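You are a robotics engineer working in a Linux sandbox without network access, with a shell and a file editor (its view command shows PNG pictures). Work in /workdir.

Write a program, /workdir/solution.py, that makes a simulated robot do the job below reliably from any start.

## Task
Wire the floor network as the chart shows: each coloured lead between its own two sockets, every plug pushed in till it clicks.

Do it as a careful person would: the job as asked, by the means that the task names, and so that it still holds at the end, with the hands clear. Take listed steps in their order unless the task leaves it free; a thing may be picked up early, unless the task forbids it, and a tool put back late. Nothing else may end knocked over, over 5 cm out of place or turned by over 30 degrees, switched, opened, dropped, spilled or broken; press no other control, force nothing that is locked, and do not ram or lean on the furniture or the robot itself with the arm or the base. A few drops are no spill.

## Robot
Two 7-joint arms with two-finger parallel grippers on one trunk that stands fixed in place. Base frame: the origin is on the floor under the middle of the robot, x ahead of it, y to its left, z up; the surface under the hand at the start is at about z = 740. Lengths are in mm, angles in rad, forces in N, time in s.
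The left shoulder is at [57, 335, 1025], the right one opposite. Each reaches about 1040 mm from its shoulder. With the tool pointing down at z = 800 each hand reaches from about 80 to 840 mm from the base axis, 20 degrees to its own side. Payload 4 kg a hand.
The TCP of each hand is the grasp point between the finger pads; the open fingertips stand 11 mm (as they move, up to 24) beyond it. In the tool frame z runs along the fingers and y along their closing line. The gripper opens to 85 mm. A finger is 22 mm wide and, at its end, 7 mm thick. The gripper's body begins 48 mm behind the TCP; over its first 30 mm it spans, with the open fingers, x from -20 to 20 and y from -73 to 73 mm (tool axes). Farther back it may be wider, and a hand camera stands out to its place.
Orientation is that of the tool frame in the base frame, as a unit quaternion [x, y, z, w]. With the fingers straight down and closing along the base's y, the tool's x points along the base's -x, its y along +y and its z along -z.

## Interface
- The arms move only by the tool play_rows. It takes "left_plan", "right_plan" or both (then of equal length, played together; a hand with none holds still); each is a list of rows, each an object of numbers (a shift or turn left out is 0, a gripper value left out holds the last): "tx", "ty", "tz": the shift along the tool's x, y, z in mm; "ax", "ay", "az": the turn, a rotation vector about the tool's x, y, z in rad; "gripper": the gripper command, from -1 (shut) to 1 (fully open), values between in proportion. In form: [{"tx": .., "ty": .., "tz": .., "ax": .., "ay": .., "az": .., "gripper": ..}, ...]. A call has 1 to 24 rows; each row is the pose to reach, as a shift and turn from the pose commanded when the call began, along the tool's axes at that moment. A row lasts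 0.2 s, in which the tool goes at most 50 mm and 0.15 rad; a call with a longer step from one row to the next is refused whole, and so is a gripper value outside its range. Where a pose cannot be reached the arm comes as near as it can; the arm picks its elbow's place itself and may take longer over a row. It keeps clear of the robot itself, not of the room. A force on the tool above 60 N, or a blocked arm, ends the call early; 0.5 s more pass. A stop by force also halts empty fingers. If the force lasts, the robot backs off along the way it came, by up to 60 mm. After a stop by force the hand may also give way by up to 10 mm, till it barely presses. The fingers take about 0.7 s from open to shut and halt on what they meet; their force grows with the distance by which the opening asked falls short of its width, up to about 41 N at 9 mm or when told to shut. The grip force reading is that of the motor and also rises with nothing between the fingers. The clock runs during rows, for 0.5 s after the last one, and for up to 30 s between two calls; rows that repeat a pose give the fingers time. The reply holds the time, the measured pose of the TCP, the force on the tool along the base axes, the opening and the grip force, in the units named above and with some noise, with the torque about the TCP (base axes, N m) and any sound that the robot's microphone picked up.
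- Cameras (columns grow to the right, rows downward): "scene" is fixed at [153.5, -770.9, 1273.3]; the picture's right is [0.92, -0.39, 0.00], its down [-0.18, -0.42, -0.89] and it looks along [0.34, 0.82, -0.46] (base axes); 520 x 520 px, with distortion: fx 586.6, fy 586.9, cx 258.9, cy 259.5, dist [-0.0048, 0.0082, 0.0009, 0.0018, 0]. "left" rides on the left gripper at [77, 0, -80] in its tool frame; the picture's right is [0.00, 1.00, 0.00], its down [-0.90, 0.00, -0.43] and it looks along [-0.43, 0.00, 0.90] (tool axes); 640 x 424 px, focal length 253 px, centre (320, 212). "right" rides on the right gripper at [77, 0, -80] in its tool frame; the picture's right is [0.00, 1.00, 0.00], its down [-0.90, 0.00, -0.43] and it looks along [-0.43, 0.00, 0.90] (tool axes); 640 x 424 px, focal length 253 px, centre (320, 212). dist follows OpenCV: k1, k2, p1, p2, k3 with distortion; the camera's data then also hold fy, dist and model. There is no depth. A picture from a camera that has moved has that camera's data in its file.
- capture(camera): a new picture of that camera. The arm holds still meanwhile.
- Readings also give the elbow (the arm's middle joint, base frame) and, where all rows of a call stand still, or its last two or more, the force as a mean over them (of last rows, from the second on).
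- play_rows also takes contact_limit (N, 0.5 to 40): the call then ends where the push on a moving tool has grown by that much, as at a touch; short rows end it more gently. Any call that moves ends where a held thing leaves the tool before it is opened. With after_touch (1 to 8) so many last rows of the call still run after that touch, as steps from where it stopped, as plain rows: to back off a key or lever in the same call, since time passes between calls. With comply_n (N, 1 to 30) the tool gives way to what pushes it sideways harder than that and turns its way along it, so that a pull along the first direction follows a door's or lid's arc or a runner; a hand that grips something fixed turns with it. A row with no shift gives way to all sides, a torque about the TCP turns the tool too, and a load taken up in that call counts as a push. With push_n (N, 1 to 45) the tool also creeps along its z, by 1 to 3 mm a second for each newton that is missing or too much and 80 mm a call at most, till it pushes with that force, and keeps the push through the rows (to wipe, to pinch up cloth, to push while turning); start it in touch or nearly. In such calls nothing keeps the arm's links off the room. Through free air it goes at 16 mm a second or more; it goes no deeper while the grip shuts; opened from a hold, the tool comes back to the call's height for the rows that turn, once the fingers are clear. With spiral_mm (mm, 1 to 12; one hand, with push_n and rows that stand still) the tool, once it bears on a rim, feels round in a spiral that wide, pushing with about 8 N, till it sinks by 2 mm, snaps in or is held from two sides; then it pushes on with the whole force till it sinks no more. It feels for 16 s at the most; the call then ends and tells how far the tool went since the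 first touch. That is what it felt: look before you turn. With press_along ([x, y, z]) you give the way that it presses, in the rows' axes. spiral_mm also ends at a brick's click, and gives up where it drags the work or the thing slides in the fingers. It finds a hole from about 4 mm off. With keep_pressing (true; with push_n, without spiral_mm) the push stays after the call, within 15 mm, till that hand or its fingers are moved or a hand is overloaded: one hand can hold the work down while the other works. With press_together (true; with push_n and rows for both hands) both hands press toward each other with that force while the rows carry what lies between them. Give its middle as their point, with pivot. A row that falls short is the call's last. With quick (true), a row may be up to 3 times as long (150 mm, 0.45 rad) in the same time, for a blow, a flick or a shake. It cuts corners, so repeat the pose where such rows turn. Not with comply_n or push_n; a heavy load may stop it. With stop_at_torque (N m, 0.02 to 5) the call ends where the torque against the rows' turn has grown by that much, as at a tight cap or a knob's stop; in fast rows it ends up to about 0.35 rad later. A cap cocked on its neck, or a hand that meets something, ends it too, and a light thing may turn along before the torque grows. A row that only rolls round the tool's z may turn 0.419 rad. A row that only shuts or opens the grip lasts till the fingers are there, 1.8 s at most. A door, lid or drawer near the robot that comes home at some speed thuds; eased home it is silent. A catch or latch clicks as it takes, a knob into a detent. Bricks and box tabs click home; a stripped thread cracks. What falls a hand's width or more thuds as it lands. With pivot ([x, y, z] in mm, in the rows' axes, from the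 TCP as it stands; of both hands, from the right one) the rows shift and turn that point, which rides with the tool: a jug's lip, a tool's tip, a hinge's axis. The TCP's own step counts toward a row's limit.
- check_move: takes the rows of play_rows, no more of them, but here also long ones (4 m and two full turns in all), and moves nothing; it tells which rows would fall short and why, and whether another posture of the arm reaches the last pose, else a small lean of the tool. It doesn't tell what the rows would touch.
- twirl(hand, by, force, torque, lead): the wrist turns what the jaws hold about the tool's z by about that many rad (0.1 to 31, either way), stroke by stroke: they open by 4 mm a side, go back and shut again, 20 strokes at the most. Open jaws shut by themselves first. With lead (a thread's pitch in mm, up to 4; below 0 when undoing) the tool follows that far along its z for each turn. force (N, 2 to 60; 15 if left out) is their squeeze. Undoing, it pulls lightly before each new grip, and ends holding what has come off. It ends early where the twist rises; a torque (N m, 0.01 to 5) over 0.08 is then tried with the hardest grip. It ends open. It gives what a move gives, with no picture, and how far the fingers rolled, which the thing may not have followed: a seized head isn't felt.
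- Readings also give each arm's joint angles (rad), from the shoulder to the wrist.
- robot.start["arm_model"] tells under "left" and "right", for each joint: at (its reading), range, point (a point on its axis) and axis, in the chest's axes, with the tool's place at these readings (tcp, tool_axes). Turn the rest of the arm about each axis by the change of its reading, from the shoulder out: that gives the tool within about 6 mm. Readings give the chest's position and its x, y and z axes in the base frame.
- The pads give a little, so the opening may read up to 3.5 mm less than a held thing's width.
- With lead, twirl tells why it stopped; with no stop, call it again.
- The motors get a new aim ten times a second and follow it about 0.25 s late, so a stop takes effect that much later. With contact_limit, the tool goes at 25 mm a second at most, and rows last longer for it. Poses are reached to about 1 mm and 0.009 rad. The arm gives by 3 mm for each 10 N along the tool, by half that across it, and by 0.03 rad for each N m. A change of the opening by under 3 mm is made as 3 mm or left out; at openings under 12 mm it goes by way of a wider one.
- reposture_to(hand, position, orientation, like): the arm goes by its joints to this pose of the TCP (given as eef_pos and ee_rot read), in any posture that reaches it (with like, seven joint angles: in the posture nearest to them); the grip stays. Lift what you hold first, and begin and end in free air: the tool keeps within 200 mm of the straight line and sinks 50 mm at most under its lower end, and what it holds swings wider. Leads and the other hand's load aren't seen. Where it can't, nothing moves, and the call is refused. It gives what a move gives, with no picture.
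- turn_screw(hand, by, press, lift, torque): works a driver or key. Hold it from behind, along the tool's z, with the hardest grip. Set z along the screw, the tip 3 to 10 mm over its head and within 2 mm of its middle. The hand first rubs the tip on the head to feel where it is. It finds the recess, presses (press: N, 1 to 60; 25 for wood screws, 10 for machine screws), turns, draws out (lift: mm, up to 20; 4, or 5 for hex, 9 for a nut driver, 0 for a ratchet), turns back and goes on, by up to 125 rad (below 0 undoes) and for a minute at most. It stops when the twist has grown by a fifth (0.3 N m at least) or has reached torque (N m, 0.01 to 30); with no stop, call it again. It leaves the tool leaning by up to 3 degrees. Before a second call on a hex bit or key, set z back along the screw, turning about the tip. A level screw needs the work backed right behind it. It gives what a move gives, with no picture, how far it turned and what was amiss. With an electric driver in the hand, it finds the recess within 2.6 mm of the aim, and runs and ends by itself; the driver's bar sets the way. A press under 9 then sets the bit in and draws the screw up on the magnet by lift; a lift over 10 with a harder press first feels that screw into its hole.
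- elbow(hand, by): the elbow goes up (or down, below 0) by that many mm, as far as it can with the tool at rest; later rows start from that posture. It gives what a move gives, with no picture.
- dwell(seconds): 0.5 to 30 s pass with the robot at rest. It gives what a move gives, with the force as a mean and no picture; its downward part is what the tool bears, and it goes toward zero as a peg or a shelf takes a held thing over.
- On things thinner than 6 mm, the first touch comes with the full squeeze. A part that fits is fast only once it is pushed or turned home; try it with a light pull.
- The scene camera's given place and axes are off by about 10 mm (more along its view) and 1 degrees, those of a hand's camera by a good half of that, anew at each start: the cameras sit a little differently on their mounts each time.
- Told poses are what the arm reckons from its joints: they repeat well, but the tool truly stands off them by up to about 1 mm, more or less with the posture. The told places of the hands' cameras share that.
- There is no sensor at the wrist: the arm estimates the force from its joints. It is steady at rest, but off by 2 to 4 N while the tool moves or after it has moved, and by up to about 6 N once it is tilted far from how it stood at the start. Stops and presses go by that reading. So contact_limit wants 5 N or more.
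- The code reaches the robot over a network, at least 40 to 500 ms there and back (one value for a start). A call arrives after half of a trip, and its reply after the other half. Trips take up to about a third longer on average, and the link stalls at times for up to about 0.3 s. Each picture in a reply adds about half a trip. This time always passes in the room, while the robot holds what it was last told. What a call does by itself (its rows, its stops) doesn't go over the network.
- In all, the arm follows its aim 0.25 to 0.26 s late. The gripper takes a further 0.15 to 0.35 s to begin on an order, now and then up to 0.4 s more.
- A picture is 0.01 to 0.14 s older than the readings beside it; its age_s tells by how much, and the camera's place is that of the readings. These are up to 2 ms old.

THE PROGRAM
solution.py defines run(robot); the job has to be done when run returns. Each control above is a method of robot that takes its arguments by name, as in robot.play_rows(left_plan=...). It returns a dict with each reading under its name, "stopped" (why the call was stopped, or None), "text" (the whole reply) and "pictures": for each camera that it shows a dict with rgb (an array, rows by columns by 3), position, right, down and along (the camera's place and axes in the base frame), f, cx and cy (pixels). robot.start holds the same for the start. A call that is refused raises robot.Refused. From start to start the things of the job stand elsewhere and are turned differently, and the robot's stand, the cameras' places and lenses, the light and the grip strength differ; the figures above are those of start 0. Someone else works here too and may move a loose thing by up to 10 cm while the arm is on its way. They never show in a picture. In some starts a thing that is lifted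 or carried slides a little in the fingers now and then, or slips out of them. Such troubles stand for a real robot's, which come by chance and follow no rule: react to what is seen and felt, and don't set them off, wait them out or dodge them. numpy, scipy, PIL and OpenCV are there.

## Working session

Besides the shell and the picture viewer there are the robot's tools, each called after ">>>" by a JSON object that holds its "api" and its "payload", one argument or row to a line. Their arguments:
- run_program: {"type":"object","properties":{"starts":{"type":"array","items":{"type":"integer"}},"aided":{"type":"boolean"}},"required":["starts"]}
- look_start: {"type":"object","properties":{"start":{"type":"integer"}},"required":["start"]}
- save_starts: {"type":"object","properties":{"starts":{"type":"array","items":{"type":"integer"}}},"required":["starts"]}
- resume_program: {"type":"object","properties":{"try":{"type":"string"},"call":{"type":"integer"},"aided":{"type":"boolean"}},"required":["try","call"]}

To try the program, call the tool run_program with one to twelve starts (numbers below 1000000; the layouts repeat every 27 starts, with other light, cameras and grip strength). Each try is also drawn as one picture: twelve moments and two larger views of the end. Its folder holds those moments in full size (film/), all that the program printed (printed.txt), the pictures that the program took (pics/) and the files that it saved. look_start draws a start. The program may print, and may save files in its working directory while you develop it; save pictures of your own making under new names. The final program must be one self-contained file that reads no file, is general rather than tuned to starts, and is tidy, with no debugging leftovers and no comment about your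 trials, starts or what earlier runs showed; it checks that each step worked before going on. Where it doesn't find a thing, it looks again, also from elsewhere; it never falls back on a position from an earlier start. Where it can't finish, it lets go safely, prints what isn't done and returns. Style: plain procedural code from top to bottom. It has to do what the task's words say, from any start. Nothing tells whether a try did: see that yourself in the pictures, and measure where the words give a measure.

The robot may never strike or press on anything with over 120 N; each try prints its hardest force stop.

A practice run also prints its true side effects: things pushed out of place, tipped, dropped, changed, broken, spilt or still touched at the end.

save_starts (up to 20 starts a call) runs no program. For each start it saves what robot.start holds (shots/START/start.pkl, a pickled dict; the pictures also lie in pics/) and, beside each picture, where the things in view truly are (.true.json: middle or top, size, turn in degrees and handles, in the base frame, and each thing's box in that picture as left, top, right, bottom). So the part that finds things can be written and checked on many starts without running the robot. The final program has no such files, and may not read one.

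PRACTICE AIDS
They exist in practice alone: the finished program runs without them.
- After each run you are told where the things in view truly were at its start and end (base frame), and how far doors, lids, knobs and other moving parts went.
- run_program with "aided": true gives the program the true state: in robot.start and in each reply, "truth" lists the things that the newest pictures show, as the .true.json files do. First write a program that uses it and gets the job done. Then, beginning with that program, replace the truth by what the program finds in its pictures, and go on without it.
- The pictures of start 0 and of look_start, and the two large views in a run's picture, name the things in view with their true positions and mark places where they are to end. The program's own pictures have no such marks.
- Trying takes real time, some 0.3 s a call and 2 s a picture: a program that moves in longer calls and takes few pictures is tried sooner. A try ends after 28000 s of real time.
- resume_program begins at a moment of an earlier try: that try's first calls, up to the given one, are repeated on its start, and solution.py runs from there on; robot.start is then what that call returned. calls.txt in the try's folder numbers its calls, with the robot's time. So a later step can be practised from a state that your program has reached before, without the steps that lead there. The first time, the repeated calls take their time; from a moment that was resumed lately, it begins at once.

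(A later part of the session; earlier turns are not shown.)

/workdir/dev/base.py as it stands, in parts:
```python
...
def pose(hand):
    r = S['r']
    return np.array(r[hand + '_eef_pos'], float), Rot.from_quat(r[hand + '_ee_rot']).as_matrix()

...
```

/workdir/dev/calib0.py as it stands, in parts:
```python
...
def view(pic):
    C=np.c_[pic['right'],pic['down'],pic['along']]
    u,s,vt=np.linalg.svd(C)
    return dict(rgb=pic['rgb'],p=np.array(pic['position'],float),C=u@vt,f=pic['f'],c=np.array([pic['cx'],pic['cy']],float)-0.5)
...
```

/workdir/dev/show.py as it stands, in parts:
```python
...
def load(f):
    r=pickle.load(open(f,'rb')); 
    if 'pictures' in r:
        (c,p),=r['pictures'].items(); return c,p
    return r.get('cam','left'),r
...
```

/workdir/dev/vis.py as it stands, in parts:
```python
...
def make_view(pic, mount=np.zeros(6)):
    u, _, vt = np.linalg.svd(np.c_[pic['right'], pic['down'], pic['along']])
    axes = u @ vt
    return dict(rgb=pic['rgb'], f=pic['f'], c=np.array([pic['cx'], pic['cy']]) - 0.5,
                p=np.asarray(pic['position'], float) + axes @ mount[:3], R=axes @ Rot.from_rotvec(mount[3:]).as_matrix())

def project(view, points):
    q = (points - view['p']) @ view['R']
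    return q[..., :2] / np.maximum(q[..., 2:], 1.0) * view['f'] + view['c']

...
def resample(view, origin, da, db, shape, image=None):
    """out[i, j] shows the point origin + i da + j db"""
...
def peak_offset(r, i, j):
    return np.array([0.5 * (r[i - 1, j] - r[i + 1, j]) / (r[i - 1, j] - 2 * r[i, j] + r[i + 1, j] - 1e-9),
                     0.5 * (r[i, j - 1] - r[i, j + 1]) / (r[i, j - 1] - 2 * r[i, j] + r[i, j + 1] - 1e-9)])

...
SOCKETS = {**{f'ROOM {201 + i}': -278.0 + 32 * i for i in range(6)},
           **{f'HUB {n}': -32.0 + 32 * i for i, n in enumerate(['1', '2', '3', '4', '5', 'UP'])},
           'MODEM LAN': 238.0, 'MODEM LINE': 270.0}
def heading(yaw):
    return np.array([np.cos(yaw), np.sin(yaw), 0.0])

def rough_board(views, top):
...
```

View /workdir/runs/009_start1/film.png

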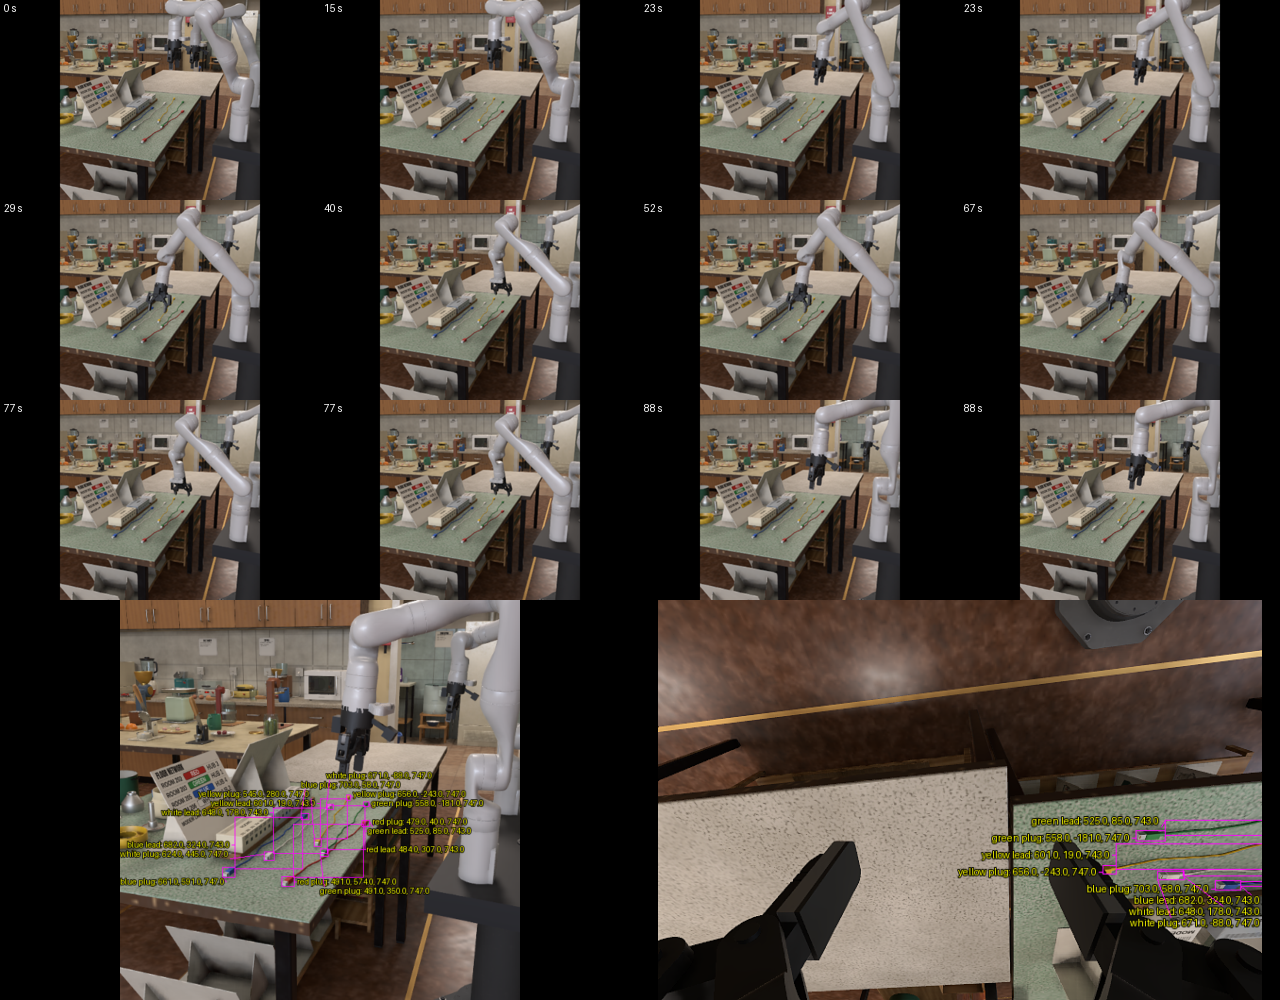

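```bash
cd /workdir && cat >> dev/vis.py <<'EOF'

def socket_place(board, u):
    """board = (x, y, z, yaw)"""
    return board[:3] + np.multiply.outer(u, heading(board[3] - np.pi / 2))

def socket_pixel(view, board, u, search=5.0):
    """Where the dark mouth of an empty socket shows in the view, or None."""
    res, centre, right = 0.5, socket_place(board, u), heading(board[3] - np.pi / 2)
    ray = centre - view['p']
    if ray @ heading(board[3]) < 0.4 * np.linalg.norm(ray):
        return None
    i, j = np.mgrid[-14:15, -20:21] * res
    mouth = cv2.GaussianBlur(((np.abs(i) < 4.8) & (np.abs(j) < 6.6)).astype(np.float32), (0, 0), 1.5)
    k = int(search / res)
    corner = centre + res * ((14 + k) * UP - (20 + k) * right)
    patch, seen = resample(view, corner, -res * UP, res * right, (29 + 2 * k, 41 + 2 * k))
    if not seen.all():
        return None
    score = cv2.matchTemplate(-patch.max(-1).astype(np.float32), mouth, cv2.TM_CCOEFF_NORMED)
    a, b = np.unravel_index(score.argmax(), score.shape)
    if score[a, b] < 0.7 or not (0 < a < 2 * k and 0 < b < 2 * k):
        return None
    down, across = res * ([a - k, b - k] + peak_offset(score, a, b))
    return project(view, centre - down * UP + across * right)

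def fine_board(views, board):
    for search in (6.0, 3.0):
        sights = [(v, u, socket_pixel(v, board, u, search)) for v in views for u in SOCKETS.values()]
        sights = [s for s in sights if s[2] is not None]
        fit = least_squares(lambda b: np.concatenate([project(v, socket_place(b, u)) - px for v, u, px in sights]), board, loss='cauchy', f_scale=0.5, x_scale='jac')
        board = fit.x
    return board, sights, fit.fun.reshape(-1, 2)
UP = np.array([0.0, 0.0, 1.0])
EOF
cat > dev/t_fine.py <<'EOF'
from vis import *
import pickle,time
for s in (1,2,3,5,7,12,13,14,17,19,23,25):
    d=pickle.load(open(f'runs/008_start{s}/survey.pkl','rb')); cal=pickle.load(open(f'runs/008_start{s}/cal.pk','rb'))
    vs={h:[make_view(v['pic'],cal[h][0]) for v in d['views'] if v['hand']==h] for h in cal}
    top=np.mean([cal[h][1] for h in cal]); t=time.time()
    (sc,o,yaw),_=rough_board(vs['left']+vs['right'],top)
    b0=np.r_[o,yaw]
    b,si,res=fine_board(vs['left']+vs['right'],b0)
    line=f'{s} top {cal["left"][1]:.1f} {cal["right"][1]:.1f} b {b} n {len(si)} res {np.abs(res).mean(0).round(2)}'
    for h in vs:
        bh,si,res=fine_board(vs[h],b); um=np.mean([x[1] for x in si])
        line+=f' | {h[0]} n{len(si)} {(socket_place(bh,um)-socket_place(b,um)).round(1)} {bh[3]-b[3]:.4f} {np.abs(res).mean():.2f}'
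    print(line)
EOF
PYTHONPATH=dev python dev/t_fine.py
```

```text
Traceback (most recent call last):
  File "/workdir/dev/t_fine.py", line 1, in <module>
    from vis import *
  File "/workdir/dev/vis.py", line 1, in <module>
    import numpy as np, cv2
ModuleNotFoundError: No module named 'cv2'
```

```bash
cd /workdir && echo $PYTHONPATH; python dev/t_fine.py
```

```text
1 top 739.6 739.0 b [720.966 186.342 780.838   0.122] n 37 res [0.67 0.31] | l n26 [ 0.4  0.  -0.3] -0.0001 0.18 | r n14 [-1.9  1.   1.6] -0.0044 0.21
2 top 741.2 740.6 b [700.194 224.832 782.196   0.174] n 41 res [0.24 0.36] | l n19 [-0.3  0.  -0. ] -0.0002 0.24 | r n17 [-0.1 -0.6  0.9] -0.0055 0.12
3 top 740.1 739.9 b [601.578  20.218 782.16   -0.139] n 57 res [0.63 0.3 ] | l n28 [ 0.4 -0.7 -0.5] 0.0014 0.14 | r n28 [ 0.6  1.2 -0.5] 0.0031 0.21
5 top 740.8 738.9 b [576.094  74.858 781.771   0.113] n 54 res [0.52 0.34] | l n41 [ 0.3 -0.2 -0.2] 0.0008 0.30 | r n13 [ 0.6  1.6 -0.6] 0.0015 0.23
7 top 739.5 740.7 b [603.642 218.706 782.068   0.21 ] n 52 res [0.38 0.14] | l n30 [ 0.  -0.1 -0.1] 0.0005 0.12 | r n22 [ 1.3  2.5 -0.7] 0.0003 0.16
12 top 740.9 741.0 b [ 657.732 -203.747  781.074   -0.205] n 41 res [0.25 0.35] | l n22 [-1.2  0.7  0.1] 0.0048 0.23 | r n19 [-0.1  0.   0.4] -0.0023 0.20
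13 top 739.3 739.4 b [656.823 -43.896 781.746  -0.243] n 39 res [0.51 0.37] | l n18 [ 0.5 -1.5 -1. ] -0.0003 0.13 | r n21 [ 0.8  0.3 -0.4] 0.0017 0.15
14 top 739.5 740.1 b [ 607.267 -121.379  781.495   -0.142] n 63 res [0.58 0.3 ] | l n29 [-0.6 -0.2 -0.2] -0.0026 0.14 | r n35 [ 0.9  0.3 -0.6] -0.0025 0.34
17 top 740.2 739.4 b [674.537 165.245 783.053   0.244] n 38 res [0.56 0.39] | l n22 [ 0.7 -0.1 -0.1] 0.0006 0.19 | r n18 [ 1.6  4.3 -2. ] 0.0033 0.09
19 top 740.5 739.9 b [702.959 252.458 782.561   0.171] n 45 res [0.83 0.25] | l n30 [ 0.7  0.1 -0.6] -0.0004 0.21 | r n16 [0.7 3.2 0.4] 0.0024 0.13
23 top 740.7 740.7 b [657.09   52.84  781.478   0.038] n 34 res [0.23 0.34] | l n26 [ 0.   0.1 -0.1] -0.0002 0.21 | r n11 [ 0.3 -0.1  1.1] -0.0074 0.22
25 top 739.9 739.2 b [573.267  73.478 781.861   0.215] n 53 res [0.47 0.18] | l n40 [ 0.2 -0.1 -0.1] 0.0005 0.18 | r n14 [ 0.3  2.5 -0.7] 0.0017 0.24
```

```bash
cd /workdir && python - <<'EOF'
import pickle
st=pickle.load(open('shots/0/start.pkl','rb'))
print(st['arm_model']['left']['range'], st.keys())
EOF
grep -a -i -E "snap|touch|spiral" runs/007_start0/printed.txt | cut -c1-400 | head -12; cat dev/e5.py | head -40
```

```text
[[-3.05433, 3.05433], [-2.19911, 2.19911], [-3.05433, 3.05433], [0.03491, 2.53073], [-3.05433, 3.05433], [-2.04204, 2.04204], [-3.05433, 3.05433]] dict_keys(['stopped', 'text', 'time_s', 'left_eef_pos', 'left_ee_rot', 'left_force', 'left_torque', 'left_width', 'left_grip_force', 'left_joint angles', 'left_elbow', 'right_eef_pos', 'right_ee_rot', 'right_force', 'right_torque', 'right_width', 'right_grip_force', 'right_joint angles', 'right_elbow', 'chest position', 'chest axes', 'pictures', 'arm_model'])
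   play left 4 {'push_n': 9, 'spiral_mm': 4, 'press_along': [-0.9999810632327539, 0.002178497441156248, 0.005755634177905125]} t 21.1 pos [559.0, 247.9, 800.7] F [0.3, 1.5, -0.9] w 14.5 40.6 stop stopped in row 4 (left hand): it sank and bears again, or is held from two sides; the commanded pose is now the measured one [] 13.3 []
['time_s: 21.1', 'left_eef_pos: [559.0, 247.9, 800.7]', 'left_ee_rot: [-0.04, 0.999, 0.002, -0.005]', 'left_force: [0.3, 1.5, -0.9]', 'left_mean force: [-7.17, 0.37, -0.08]', 'left_torque: [-0.13, 0.19, 0.21]', 'left_width: 14.5', 'left_grip_force: 40.6', 'left_joint angles: [-0.244, 0.883, -0.707, 1.587, 0.67, 0.941, 2.367]', 'left_elbow: [370.9, 414.9, 1295.0]', "left joints allow a turn about t
   play left 4 {'push_n': 9, 'spiral_mm': 4, 'press_along': [-0.9999926084454934, 0.00016952857442077782, 0.003841134525168932]} t 30.7 pos [559.8, 247.8, 801.3] F [1.1, 0.2, -1.5] w 14.5 41.2 stop stopped in row 4 (left hand): it sank and bears again, or is held from two sides; the commanded pose is now the measured one [] 7.2 []
['time_s: 30.7', 'left_eef_pos: [559.8, 247.8, 801.3]', 'left_ee_rot: [-0.04, 0.999, 0.0, -0.011]', 'left_force: [1.1, 0.2, -1.5]', 'left_mean force: [-4.71, 1.12, 0.65]', 'left_torque: [-0.08, 0.05, -0.06]', 'left_width: 14.5', 'left_grip_force: 41.2', 'left_joint angles: [-0.248, 0.89, -0.712, 1.573, 0.661, 0.958, 2.379]', 'left_elbow: [373.1, 415.9, 1293.0]', "left joints allow a turn about the
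   play left 4 {'push_n': 25, 'spiral_mm': 4, 'press_along': [-0.9951958737026373, -0.0018230437115078037, 0.09788692188883251]} t 41.5 pos [565.1, 248.3, 800.7] F [0.1, 0.1, -0.9] w 14.5 40.4 stop stopped in row 4 (left hand): it sank and bears again, or is held from two sides; the commanded pose is now the measured one [] 12.0 []
['time_s: 41.5', 'left_eef_pos: [565.1, 248.3, 800.7]', 'left_ee_rot: [-0.039, 0.999, -0.003, -0.004]', 'left_force: [0.1, 0.1, -0.9]', 'left_mean force: [-10.92, -0.74, 3.34]', 'left_torque: [-0.05, 0.22, 0.16]', 'left_width: 14.5', 'left_grip_force: 40.4', 'left_joint angles: [-0.253, 0.894, -0.712, 1.569, 0.668, 0.944, 2.381]', 'left_elbow: [373.1, 417.9, 1292.0]', "left joints allow a turn abo
0 0 0.1: err0 [ 0.7 -0.8] depth 14.8 u 1.0 z -0.0 F [-10.92, -0.74, 3.34] snap
YAW = 0.0782
N = np.array([np.cos(YAW), np.sin(YAW), 0]); E = np.array([np.sin(YAW), -np.cos(YAW), 0])
def socket(u):
    return np.array([589.44, 130, 782.0]) + u * E
def g(w): return 2 * w / 85 - 1
def run(robot):
    S['r'] = robot.start
    h = 'left'
    out = []
    for du, dz, pitch, push in [(-2,-2,0,9),(2.5,2,0,9),(0,0,0.1,25)]:
        R = tool_rot(YAW, pitch)
        tip = socket(-120.7) + du * E + [0, 0, dz] - 2 * N
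        p = tip - R @ np.array([-30, 0, 18.5])
        move(robot, h, p, R); move(robot, h, p, R)
        p0, R0 = pose(h)
        d = R0.T @ N
        r = play(robot, h, [{}]*4, push_n=push, spiral_mm=4, press_along=list(map(float,d)))
        p1, R1 = pose(h); t = p1 + R1 @ np.array([-30, 0, 18.5]) - socket(-120.7)
        out.append(f'{du} {dz} {pitch}: err0 {np.round([(p0-p)@E,(p0-p)[2]],1)} depth {t@N:.1f} u {t@E:.1f} z {t[2]:.1f} F {r.get(h+"_mean force")} {r.get("heard")}')
        print([l for l in r['text'].split('\n') if not l.startswith(('right','chest'))], [k for k in r if not k.startswith(('right','chest','left'))])
        for k in range(4):
            r = play(robot, h, [dict(tx=-d[0]*k, ty=-d[1]*k, tz=-d[2]*k) for k in (4, 4, 4)])
            print(r.get('heard'))
    print('\n'.join(out))
```

```bash
cd /workdir && ls runs/009_start1/film runs/005_start0/film; python - <<'EOF'
import cv2,glob,numpy as np
ims=[]
for s,k in (('009_start1',4),('009_start1',5),('009_start1',11),('009_start2',4),('009_start2',5),('009_start2',11)):
    f=sorted(glob.glob(f'runs/{s}/film/*'))[k]; im=cv2.imread(f); ims.append(im)
print(ims[0].shape)
cv2.imwrite('view/g.png',np.vstack([np.hstack(ims[:3]),np.hstack(ims[3:])]))
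EOF
```

```text
runs/005_start0/film:
00_0s.png
01_6s.png
02_6s.png
03_12s.png
04_12s.png
05_12s.png
06_18s.png
07_18s.png
08_23s.png
09_28s.png
10_28s.png
11_30s.png

runs/009_start1/film:
00_0s.png
01_15s.png
02_23s.png
03_23s.png
04_29s.png
05_40s.png
06_52s.png
07_67s.png
08_77s.png
09_77s.png
10_88s.png
11_88s.png
(400, 640, 3)
```

View /workdir/view/g.png

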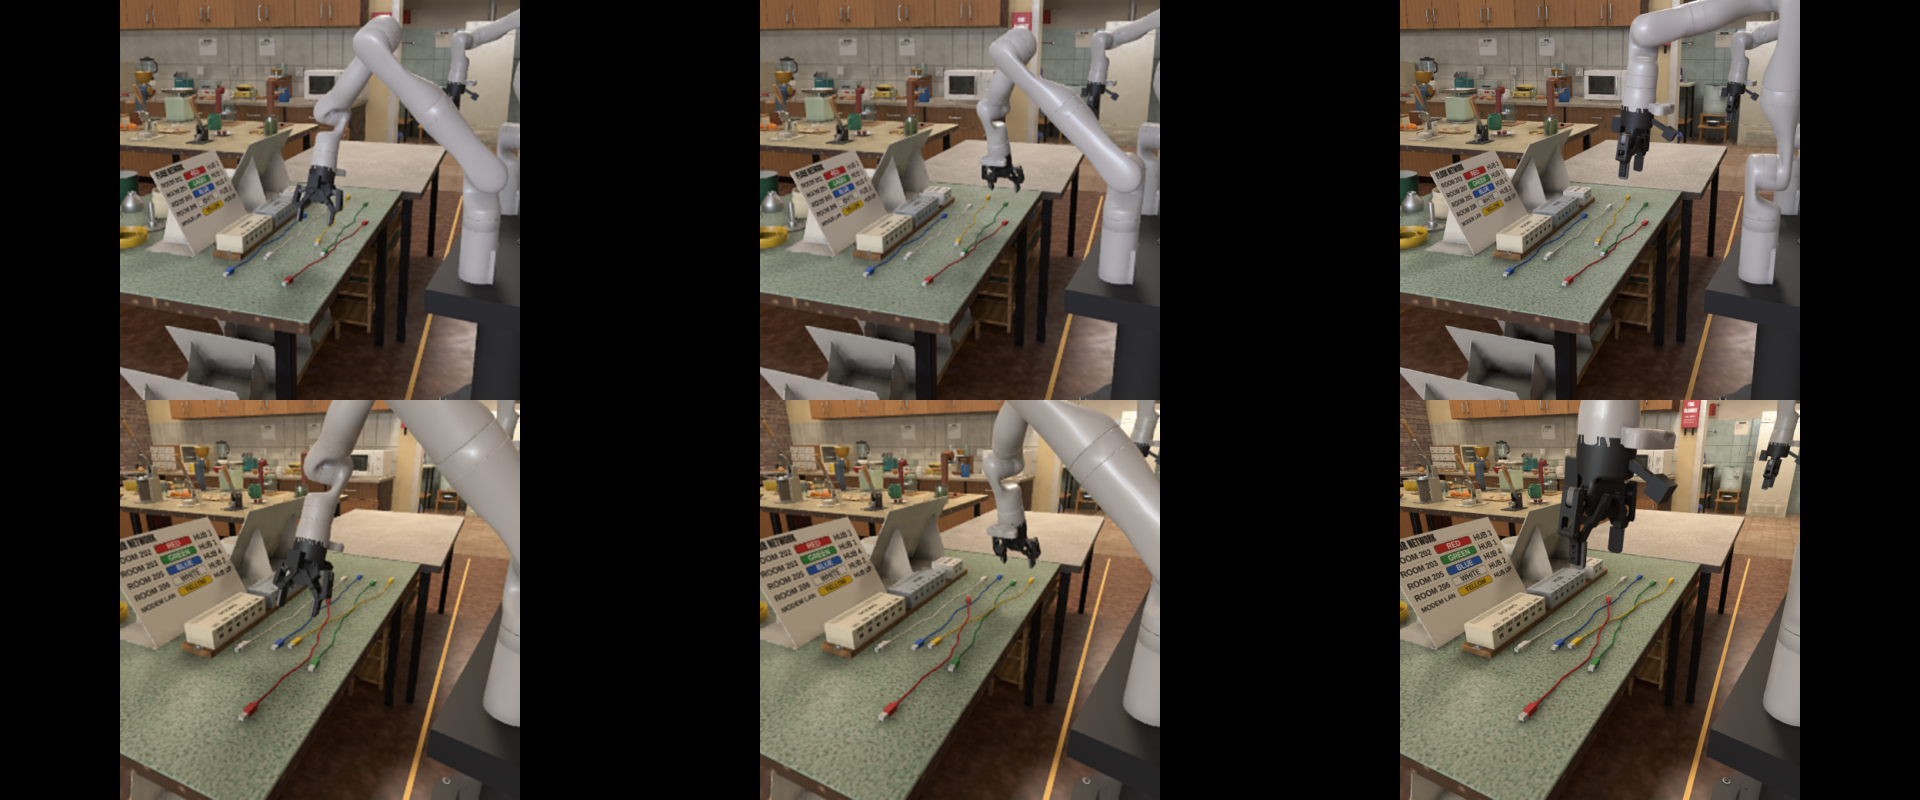

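```bash
cd /workdir && mkdir -p src && cat > src/a_head.py <<'EOF'
"""Wire the floor network: plug each coloured lead into the two sockets that the chart names.

Lengths are in mm, angles in rad, forces in N, all in the robot's base frame unless said otherwise.
"""
import itertools

import cv2
import numpy as np
from scipy.optimize import least_squares
from scipy.spatial.transform import Rotation as Rot

UP = np.array([0.0, 0.0, 1.0])
SIDE = {'left': 1, 'right': -1}

# The sockets lie in one row; this is each one's place along it, growing to the right.
SOCKETS = {**{f'ROOM {201 + i}': -278.0 + 32 * i for i in range(6)},
           **{f'HUB {name}': -32.0 + 32 * i for i, name in enumerate(['1', '2', '3', '4', '5', 'UP'])},
           'MODEM LAN': 238.0, 'MODEM LINE': 270.0}
SOCKET_HEIGHT = 42.0
CHART = {'yellow': ('HUB UP', 'MODEM LAN'), 'white': ('ROOM 206', 'HUB 2'), 'blue': ('ROOM 205', 'HUB 4'),
         'green': ('ROOM 203', 'HUB 1'), 'red': ('ROOM 202', 'HUB 3')}

# A plug is placed by the middle of its coloured boot.
BOOT_WIDTH = 14.0
AXIS_HEIGHT = 6.5
NOSE_TIP = 27.0

FINGER_TIP = 23.5
GRASP_OPENING = 23.0
CARRY_HEIGHT = 82.0
STAND_OFF = 16.0


def heading(yaw):
    return np.array([np.cos(yaw), np.sin(yaw), 0.0])


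def wrap(angle):
    return (angle + np.pi) % (2 * np.pi) - np.pi


def tool_rot(yaw, pitch=0.0, roll=0.0):
    """Fingers down and leaning forward by pitch, the camera behind them, the whole rolled about the heading."""
    return Rot.from_euler('ZXY', [yaw, roll, -pitch]).as_matrix() * [-1, 1, -1]


def socket_place(board, along):
    """The board is (x, y, z, yaw): the origin of the socket row and the heading into the sockets."""
    return board[:3] + np.multiply.outer(along, heading(board[3] - np.pi / 2))


def on_board(board, points):
    """Points as (along the row, in front of the sockets, above the table)."""
    axes = np.c_[heading(board[3] - np.pi / 2), -heading(board[3]), UP]
    return (points - board[:3]) @ axes + SOCKET_HEIGHT * UP

EOF
cat > src/b_vision.py <<'EOF'

# ---------------------------------------------------------------- cameras

def make_view(picture, mount):
    """A picture with its camera's pose, corrected by the mount's shift and turn."""
    u, _, vt = np.linalg.svd(np.c_[picture['right'], picture['down'], picture['along']])
    axes = u @ vt
    return dict(rgb=picture['rgb'], f=picture['f'], c=np.array([picture['cx'], picture['cy']]) - 0.5,
                p=np.asarray(picture['position'], float) + axes @ mount[:3],
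                R=axes @ Rot.from_rotvec(mount[3:]).as_matrix())


def project(view, points):
    q = (points - view['p']) @ view['R']
    return q[..., :2] / np.maximum(q[..., 2:], 1.0) * view['f'] + view['c']


def on_plane(view, pixels, z):
    rays = np.concatenate([(pixels - view['c']) / view['f'], np.ones(pixels.shape[:-1] + (1,))], -1) @ view['R'].T
    return view['p'] + rays * ((z - view['p'][2]) / rays[..., 2:])


def free_pixels(view):
    """255 where the camera's own black gripper is not in the way."""
    if 'free' not in view:
        light = cv2.GaussianBlur(view['rgb'].max(-1), (0, 0), 1.0)
        dark = cv2.morphologyEx((light < 0.45 * np.median(light)).astype(np.uint8), cv2.MORPH_OPEN, np.ones((3, 3)))
        labels = cv2.connectedComponents(dark)[1]
        own = np.isin(labels, np.setdiff1d(labels[-3:], [0]))
        own[:235] = False
        view['free'] = np.where(cv2.dilate(own.astype(np.uint8), np.ones((13, 13))) > 0, 0, 255).astype(np.uint8)
    return view['free']


def resample(view, origin, row_step, column_step, shape, image=None):
    """A flat map whose [i, j] shows the point origin + i row_step + j column_step, and where that was seen."""
    lens = np.array([[view['f'], 0, view['c'][0]], [0, view['f'], view['c'][1]], [0, 0, 1]])
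    warp = lens @ view['R'].T @ np.c_[column_step, row_step, np.asarray(origin) - view['p']]
    flags = cv2.INTER_LINEAR | cv2.WARP_INVERSE_MAP
    flat = cv2.warpPerspective(view['rgb'] if image is None else image, warp, shape[::-1], flags=flags)
    seen = cv2.warpPerspective(free_pixels(view), warp, shape[::-1], flags=flags) == 255
    ahead = np.add.outer(warp[2, 1] * np.arange(shape[0]), warp[2, 0] * np.arange(shape[1])) + warp[2, 2] > 0
    return flat, seen & ahead


def best_match(score, least):
    """How far the peak of a square score map lies from its middle, or None if it is weak or on the rim."""
    i, j = np.unravel_index(score.argmax(), score.shape)
    reach = len(score) // 2
    if score[i, j] < least or max(abs(i - reach), abs(j - reach)) == reach:
        return None
    before, after = score[[i - 1, i], [j, j - 1]], score[[i + 1, i], [j, j + 1]]
    return [i - reach, j - reach] + 0.5 * (before - after) / (before + after - 2 * score[i, j] - 1e-9)


def table_grain(view, origin, half):
    """The fine pattern of the table top at 1 mm a pixel, and where a patch of it is free of other things."""
    flat, seen = resample(view, origin, [1, 0, 0], [0, 1, 0], (620, 700))
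    logs = np.log(flat.astype(np.float32) + 8)
    grey = logs.mean(-1)
    tint = cv2.GaussianBlur(logs - grey[..., None], (0, 0), 1.5)
    plain = np.abs(tint - np.median(tint[seen], 0)).max(-1) < 0.15
    grain = cv2.GaussianBlur(grey, (0, 0), 0.8) - cv2.GaussianBlur(grey, (0, 0), 5)
    good = (seen & plain & (np.abs(grain) < 0.4)).astype(np.uint8)
    return grain, cv2.erode(good, np.ones((2 * half + 1, 2 * half + 1))) > 0


def calibrate(pictures, middle):
    """The camera's mount and the table's height with which the table's pattern agrees between the pictures.

    Also gives the misfit that remains, in mm.
    """
    guess, half = np.r_[np.zeros(6), 740.0], 12
    for search in (24, 5, 3):
        views = [make_view(picture, guess[:6]) for picture in pictures]
        origin = np.array([middle[0] - 310, middle[1] - 350, guess[6]])
        maps = [table_grain(view, origin, half) for view in views]
        pairs, wide = [], half + search
        for i, j in itertools.combinations(range(len(views)), 2):
            found = []
            for a, b in np.argwhere((maps[i][1] & maps[j][1])[40:-40:18, 40:-40:18]) * 18 + 40:
                patch = maps[i][0][a - half:a + half + 1, b - half:b + half + 1]
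                region = maps[j][0][a - wide:a + wide + 1, b - wide:b + wide + 1]
                shift = best_match(cv2.matchTemplate(region, patch, cv2.TM_CCOEFF_NORMED), 0.65)
                if shift is not None:
                    found.append([[a, b, 0], [a + shift[0], b + shift[1], 0]])
            if found:
                found = np.array(found) + origin
                pairs.append((i, j, project(views[i], found[:, 0]), project(views[j], found[:, 1])))
        if len(pairs) < len(views):
            return guess[:6], guess[6], np.inf

        def misfit(x):
            trial = [make_view(picture, x[:6]) for picture in pictures]
            return np.concatenate([(on_plane(trial[i], a, x[6]) - on_plane(trial[j], b, x[6]))[:, :2].ravel()
                                   for i, j, a, b in pairs])

        fit = least_squares(misfit, guess, loss='cauchy', f_scale=2.0 if search > 10 else 0.5, x_scale='jac')
        guess = fit.x
    return guess[:6], guess[6], np.median(np.abs(fit.fun))


# ---------------------------------------------------------------- the socket row

def rough_board(views, top):
    """The place and heading at which a comb of dark socket mouths fits the pictures best."""
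    cell, size = 2.0, 800
    origin = np.array([600 - size * cell / 2, -size * cell / 2, top + SOCKET_HEIGHT])
    total, count = np.zeros((2, size, size), np.float32)
    for view in views:
        light = np.log(cv2.GaussianBlur(view['rgb'].max(-1).astype(np.float32), (0, 0), 0.7) + 8)
        pits = np.minimum(cv2.morphologyEx(light, cv2.MORPH_BLACKHAT, np.ones((1, 25))), 0.8)
        flat, seen = resample(view, origin, [cell, 0, 0], [0, cell, 0], (size, size), pits)
        total += flat * seen
        count += seen
    dark = total / (count + 0.5)
    gap = np.abs(np.add.outer(np.arange(-294, 300, cell), list(SOCKETS.values())))
    comb = np.tile((2.0 * (gap < 8) - (gap < 16)).sum(1), (4, 1)).astype(np.float32)
    best, board = -np.inf, None
    for degrees in np.arange(-35, 35, 0.5):
        turn = cv2.getRotationMatrix2D((size / 2, size / 2), degrees, 1)
        turned = cv2.warpAffine(dark, turn, (size, size), flags=cv2.INTER_LINEAR | cv2.WARP_INVERSE_MAP)
        _, score, _, (j, i) = cv2.minMaxLoc(cv2.matchTemplate(turned, comb, cv2.TM_CCORR))
        if score > best:
            column, row = turn @ [j + 294 / cell, i + 1.5, 1]
            best, board = score, np.r_[origin + [row * cell, column * cell, 0], np.radians(degrees)]
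    return board


def socket_pixel(view, board, along, search):
    """Where the dark mouth of an empty socket shows in the view, or None."""
    cell, centre, right = 0.5, socket_place(board, along), heading(board[3] - np.pi / 2)
    ray = centre - view['p']
    if ray @ heading(board[3]) < 0.4 * np.linalg.norm(ray):
        return None
    i, j = np.mgrid[-14:15, -20:21] * cell
    mouth = cv2.GaussianBlur(((np.abs(i) < 4.8) & (np.abs(j) < 6.6)).astype(np.float32), (0, 0), 1.5)
    reach = int(search / cell)
    corner = centre + cell * ((14 + reach) * UP - (20 + reach) * right)
    patch, seen = resample(view, corner, -cell * UP, cell * right, (29 + 2 * reach, 41 + 2 * reach))
    if not seen.all():
        return None
    shift = best_match(cv2.matchTemplate(-patch.max(-1).astype(np.float32), mouth, cv2.TM_CCOEFF_NORMED), 0.7)
    return None if shift is None else project(view, centre + cell * (shift[1] * right - shift[0] * UP))


def fine_board(views, board, sway):
    """The board fitted to the single socket mouths, and how many were seen. It may differ by about sway."""
    start = board
    for search in (6.0, 3.0):
        sights = [(view, along, socket_pixel(view, board, along, search))
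                  for view in views for along in SOCKETS.values()]
        sights = [sight for sight in sights if sight[2] is not None]

        def misfit(trial):
            errors = [project(view, socket_place(trial, along)) - pixel for view, along, pixel in sights]
            return np.concatenate(errors + [0.5 * (trial - start) / sway * [1, 1, 1, 300]])

        board = least_squares(misfit, board, loss='soft_l1', f_scale=0.5, x_scale=[1, 1, 1, 0.003]).x
    return board, len(sights)

EOF
cat > src/d_motion.py <<'EOF'

# ---------------------------------------------------------------- the arms

def arm_geometry(start, hand):
    model = start['arm_model'][hand]
    point = np.array(model['point'])
    joints = [point[1], point[3], point[5], np.array(model['tcp'])]
    return dict(side=SIDE[hand], shoulder=np.array([*point[0][:2], point[1][2]]) + start['chest position'],
                links=np.linalg.norm(np.diff(joints, axis=0), axis=1), limit=np.array(model['range'])[:, 1])


def joint_angles(arm, poses, swivel, flipped):
    """The joints for each pose, with the elbow swung outward by swivel and the wrist bent one way or the other."""
    place, axes = np.array([p for p, _ in poses], float), np.array([R for _, R in poses])
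    upper, fore, tool = arm['links']
    reach = place - tool * axes[:, :, 2] - arm['shoulder']
    span = np.linalg.norm(reach, axis=1, keepdims=True)
    ahead = reach / span
    bend = np.arccos(np.clip((span[:, 0] ** 2 - upper ** 2 - fore ** 2) / (2 * upper * fore), -1, 1))
    lift = np.arccos(np.clip((upper ** 2 + span ** 2 - fore ** 2) / (2 * upper * span), -1, 1))
    above = UP - ahead[:, 2:] * ahead
    above /= np.linalg.norm(above, axis=1, keepdims=True)
    side = arm['side']
    outward = np.cos(swivel) * above + np.sin(swivel) * side * np.cross(above, ahead)
    along, hinge = np.cos(lift) * ahead + np.sin(lift) * outward, np.cross(outward, ahead)
    shoulder = Rot.from_matrix(np.stack([np.cross(hinge, along), hinge, along], -1))
    forearm = shoulder * Rot.from_rotvec(np.outer(bend, [0, 1, 0]))
    wrist = (forearm.inv() * Rot.from_matrix(axes * [-1, -1, 1])).as_euler('ZYZ')
    if flipped:
        wrist = wrist * [1, -1, 1] + [np.pi, 0, np.pi]
    return wrap(np.c_[shoulder.as_euler('ZYZ'), bend, wrist] * [-side, 1, side, 1, side, 1, side])


def joint_room(arm, path):
    """How far a path of joint angles stays from the joints' ends and from a straight elbow or wrist."""
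    path = np.unwrap(path, axis=0)
    return min((arm['limit'] - np.abs(path)).min(), path[:, 3].min() - 0.15, np.abs(path[:, 5]).min() - 0.1)


def pose_of(job, hand):
    now = job['now']
    return np.array(now[hand + '_eef_pos'], float), Rot.from_quat(now[hand + '_ee_rot']).as_matrix()


def in_steps(poses, shift, turn):
    """The poses after the first, with more between them so that no step is longer than shift and turn."""
    steps = []
    for (p, R), (goal, goal_rot) in zip(poses, poses[1:]):
        rotation = Rot.from_matrix(R.T @ goal_rot).as_rotvec()
        count = int(max(np.linalg.norm(goal - p) / shift, np.linalg.norm(rotation) / turn)) + 1
        for part in np.arange(1, count + 1) / count:
            steps.append((p + part * (goal - p), R @ Rot.from_rotvec(part * rotation).as_matrix()))
    return steps


def as_rows(start, poses):
    p, R = start
    moves = [np.r_[R.T @ (goal - p), Rot.from_matrix(R.T @ goal_rot).as_rotvec()] for goal, goal_rot in poses]
    return [dict(zip(('tx', 'ty', 'tz', 'ax', 'ay', 'az'), map(float, row))) for row in moves]


def play(job, hand, rows, **options):
    job['now'] = job['robot'].play_rows(**{hand + '_plan': rows}, **options)
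    log(job, 'play', hand, len(rows), options)  #DEV
    return job['now']


def move(job, hand, poses, shift=45.0, **options):
    """Go through the poses on straight lines; True if the hand arrived."""
    steps = in_steps([pose_of(job, hand)] + poses, shift, 0.13)
    for first in range(0, len(steps), 23):
        rows = as_rows(pose_of(job, hand), steps[first:first + 23])
        reply = play(job, hand, rows + rows[-1:], **options)
        if reply['stopped'] or np.linalg.norm(pose_of(job, hand)[0] - steps[first:first + 23][-1][0]) > 4:
            return False
    return True


def in_reach(job, hand, poses):
    start = pose_of(job, hand)
    reply = job['robot'].check_move(**{hand + '_plan': as_rows(start, poses)})
    if 'fall short' in reply['text']: note(job, 'check', reply['text'])  #DEV
    return 'fall short' not in reply['text']


def set_jaws(job, hand, opening):
    """Open or shut the fingers and give the width that they reached."""
    return play(job, hand, [dict(gripper=2 * opening / 85 - 1)] * 3)[hand + '_width']


def reposture(job, hand, pose, swivel, flipped):
    like = joint_angles(job['arm'][hand], [pose], swivel, flipped)[0]
    try:
        job['now'] = job['robot'].reposture_to(hand=hand, position=pose[0].tolist(), like=like.tolist(),
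                                               orientation=Rot.from_matrix(pose[1]).as_quat().tolist())
    except job['robot'].Refused:
        note(job, 'reposture refused', hand, pose[0], like)  #DEV
        return False
    log(job, 'reposture', hand, swivel, flipped)  #DEV
    return not job['now']['stopped']


def look(job, hand):
    reply = job['robot'].capture(camera=hand)
    keep(job, hand, reply)  #DEV
    return make_view(reply['pictures'][hand], job['mount'][hand])


def station(hand, yaw=0.0):
    """A pose in free air, well before the board, at which the arm may change its posture."""
    return np.array([410.0, 250.0 * SIDE[hand], 950.0]), tool_rot(yaw, 0.3)


def rise(job, hand):
    """Straight up out of the reach of the boxes and leads."""
    p, R = pose_of(job, hand)
    return p[2] > 890 or move(job, hand, [(np.array([p[0], p[1], 900.0]), R)])


def park(job, hand):
    """Take a hand out of the other's way, keeping its posture."""
    rise(job, hand)
    p, R = pose_of(job, hand)
    move(job, hand, [(np.array([380.0, 560.0 * SIDE[hand], 1030.0]), R)])

EOF
echo
```

```text
(no output)
```

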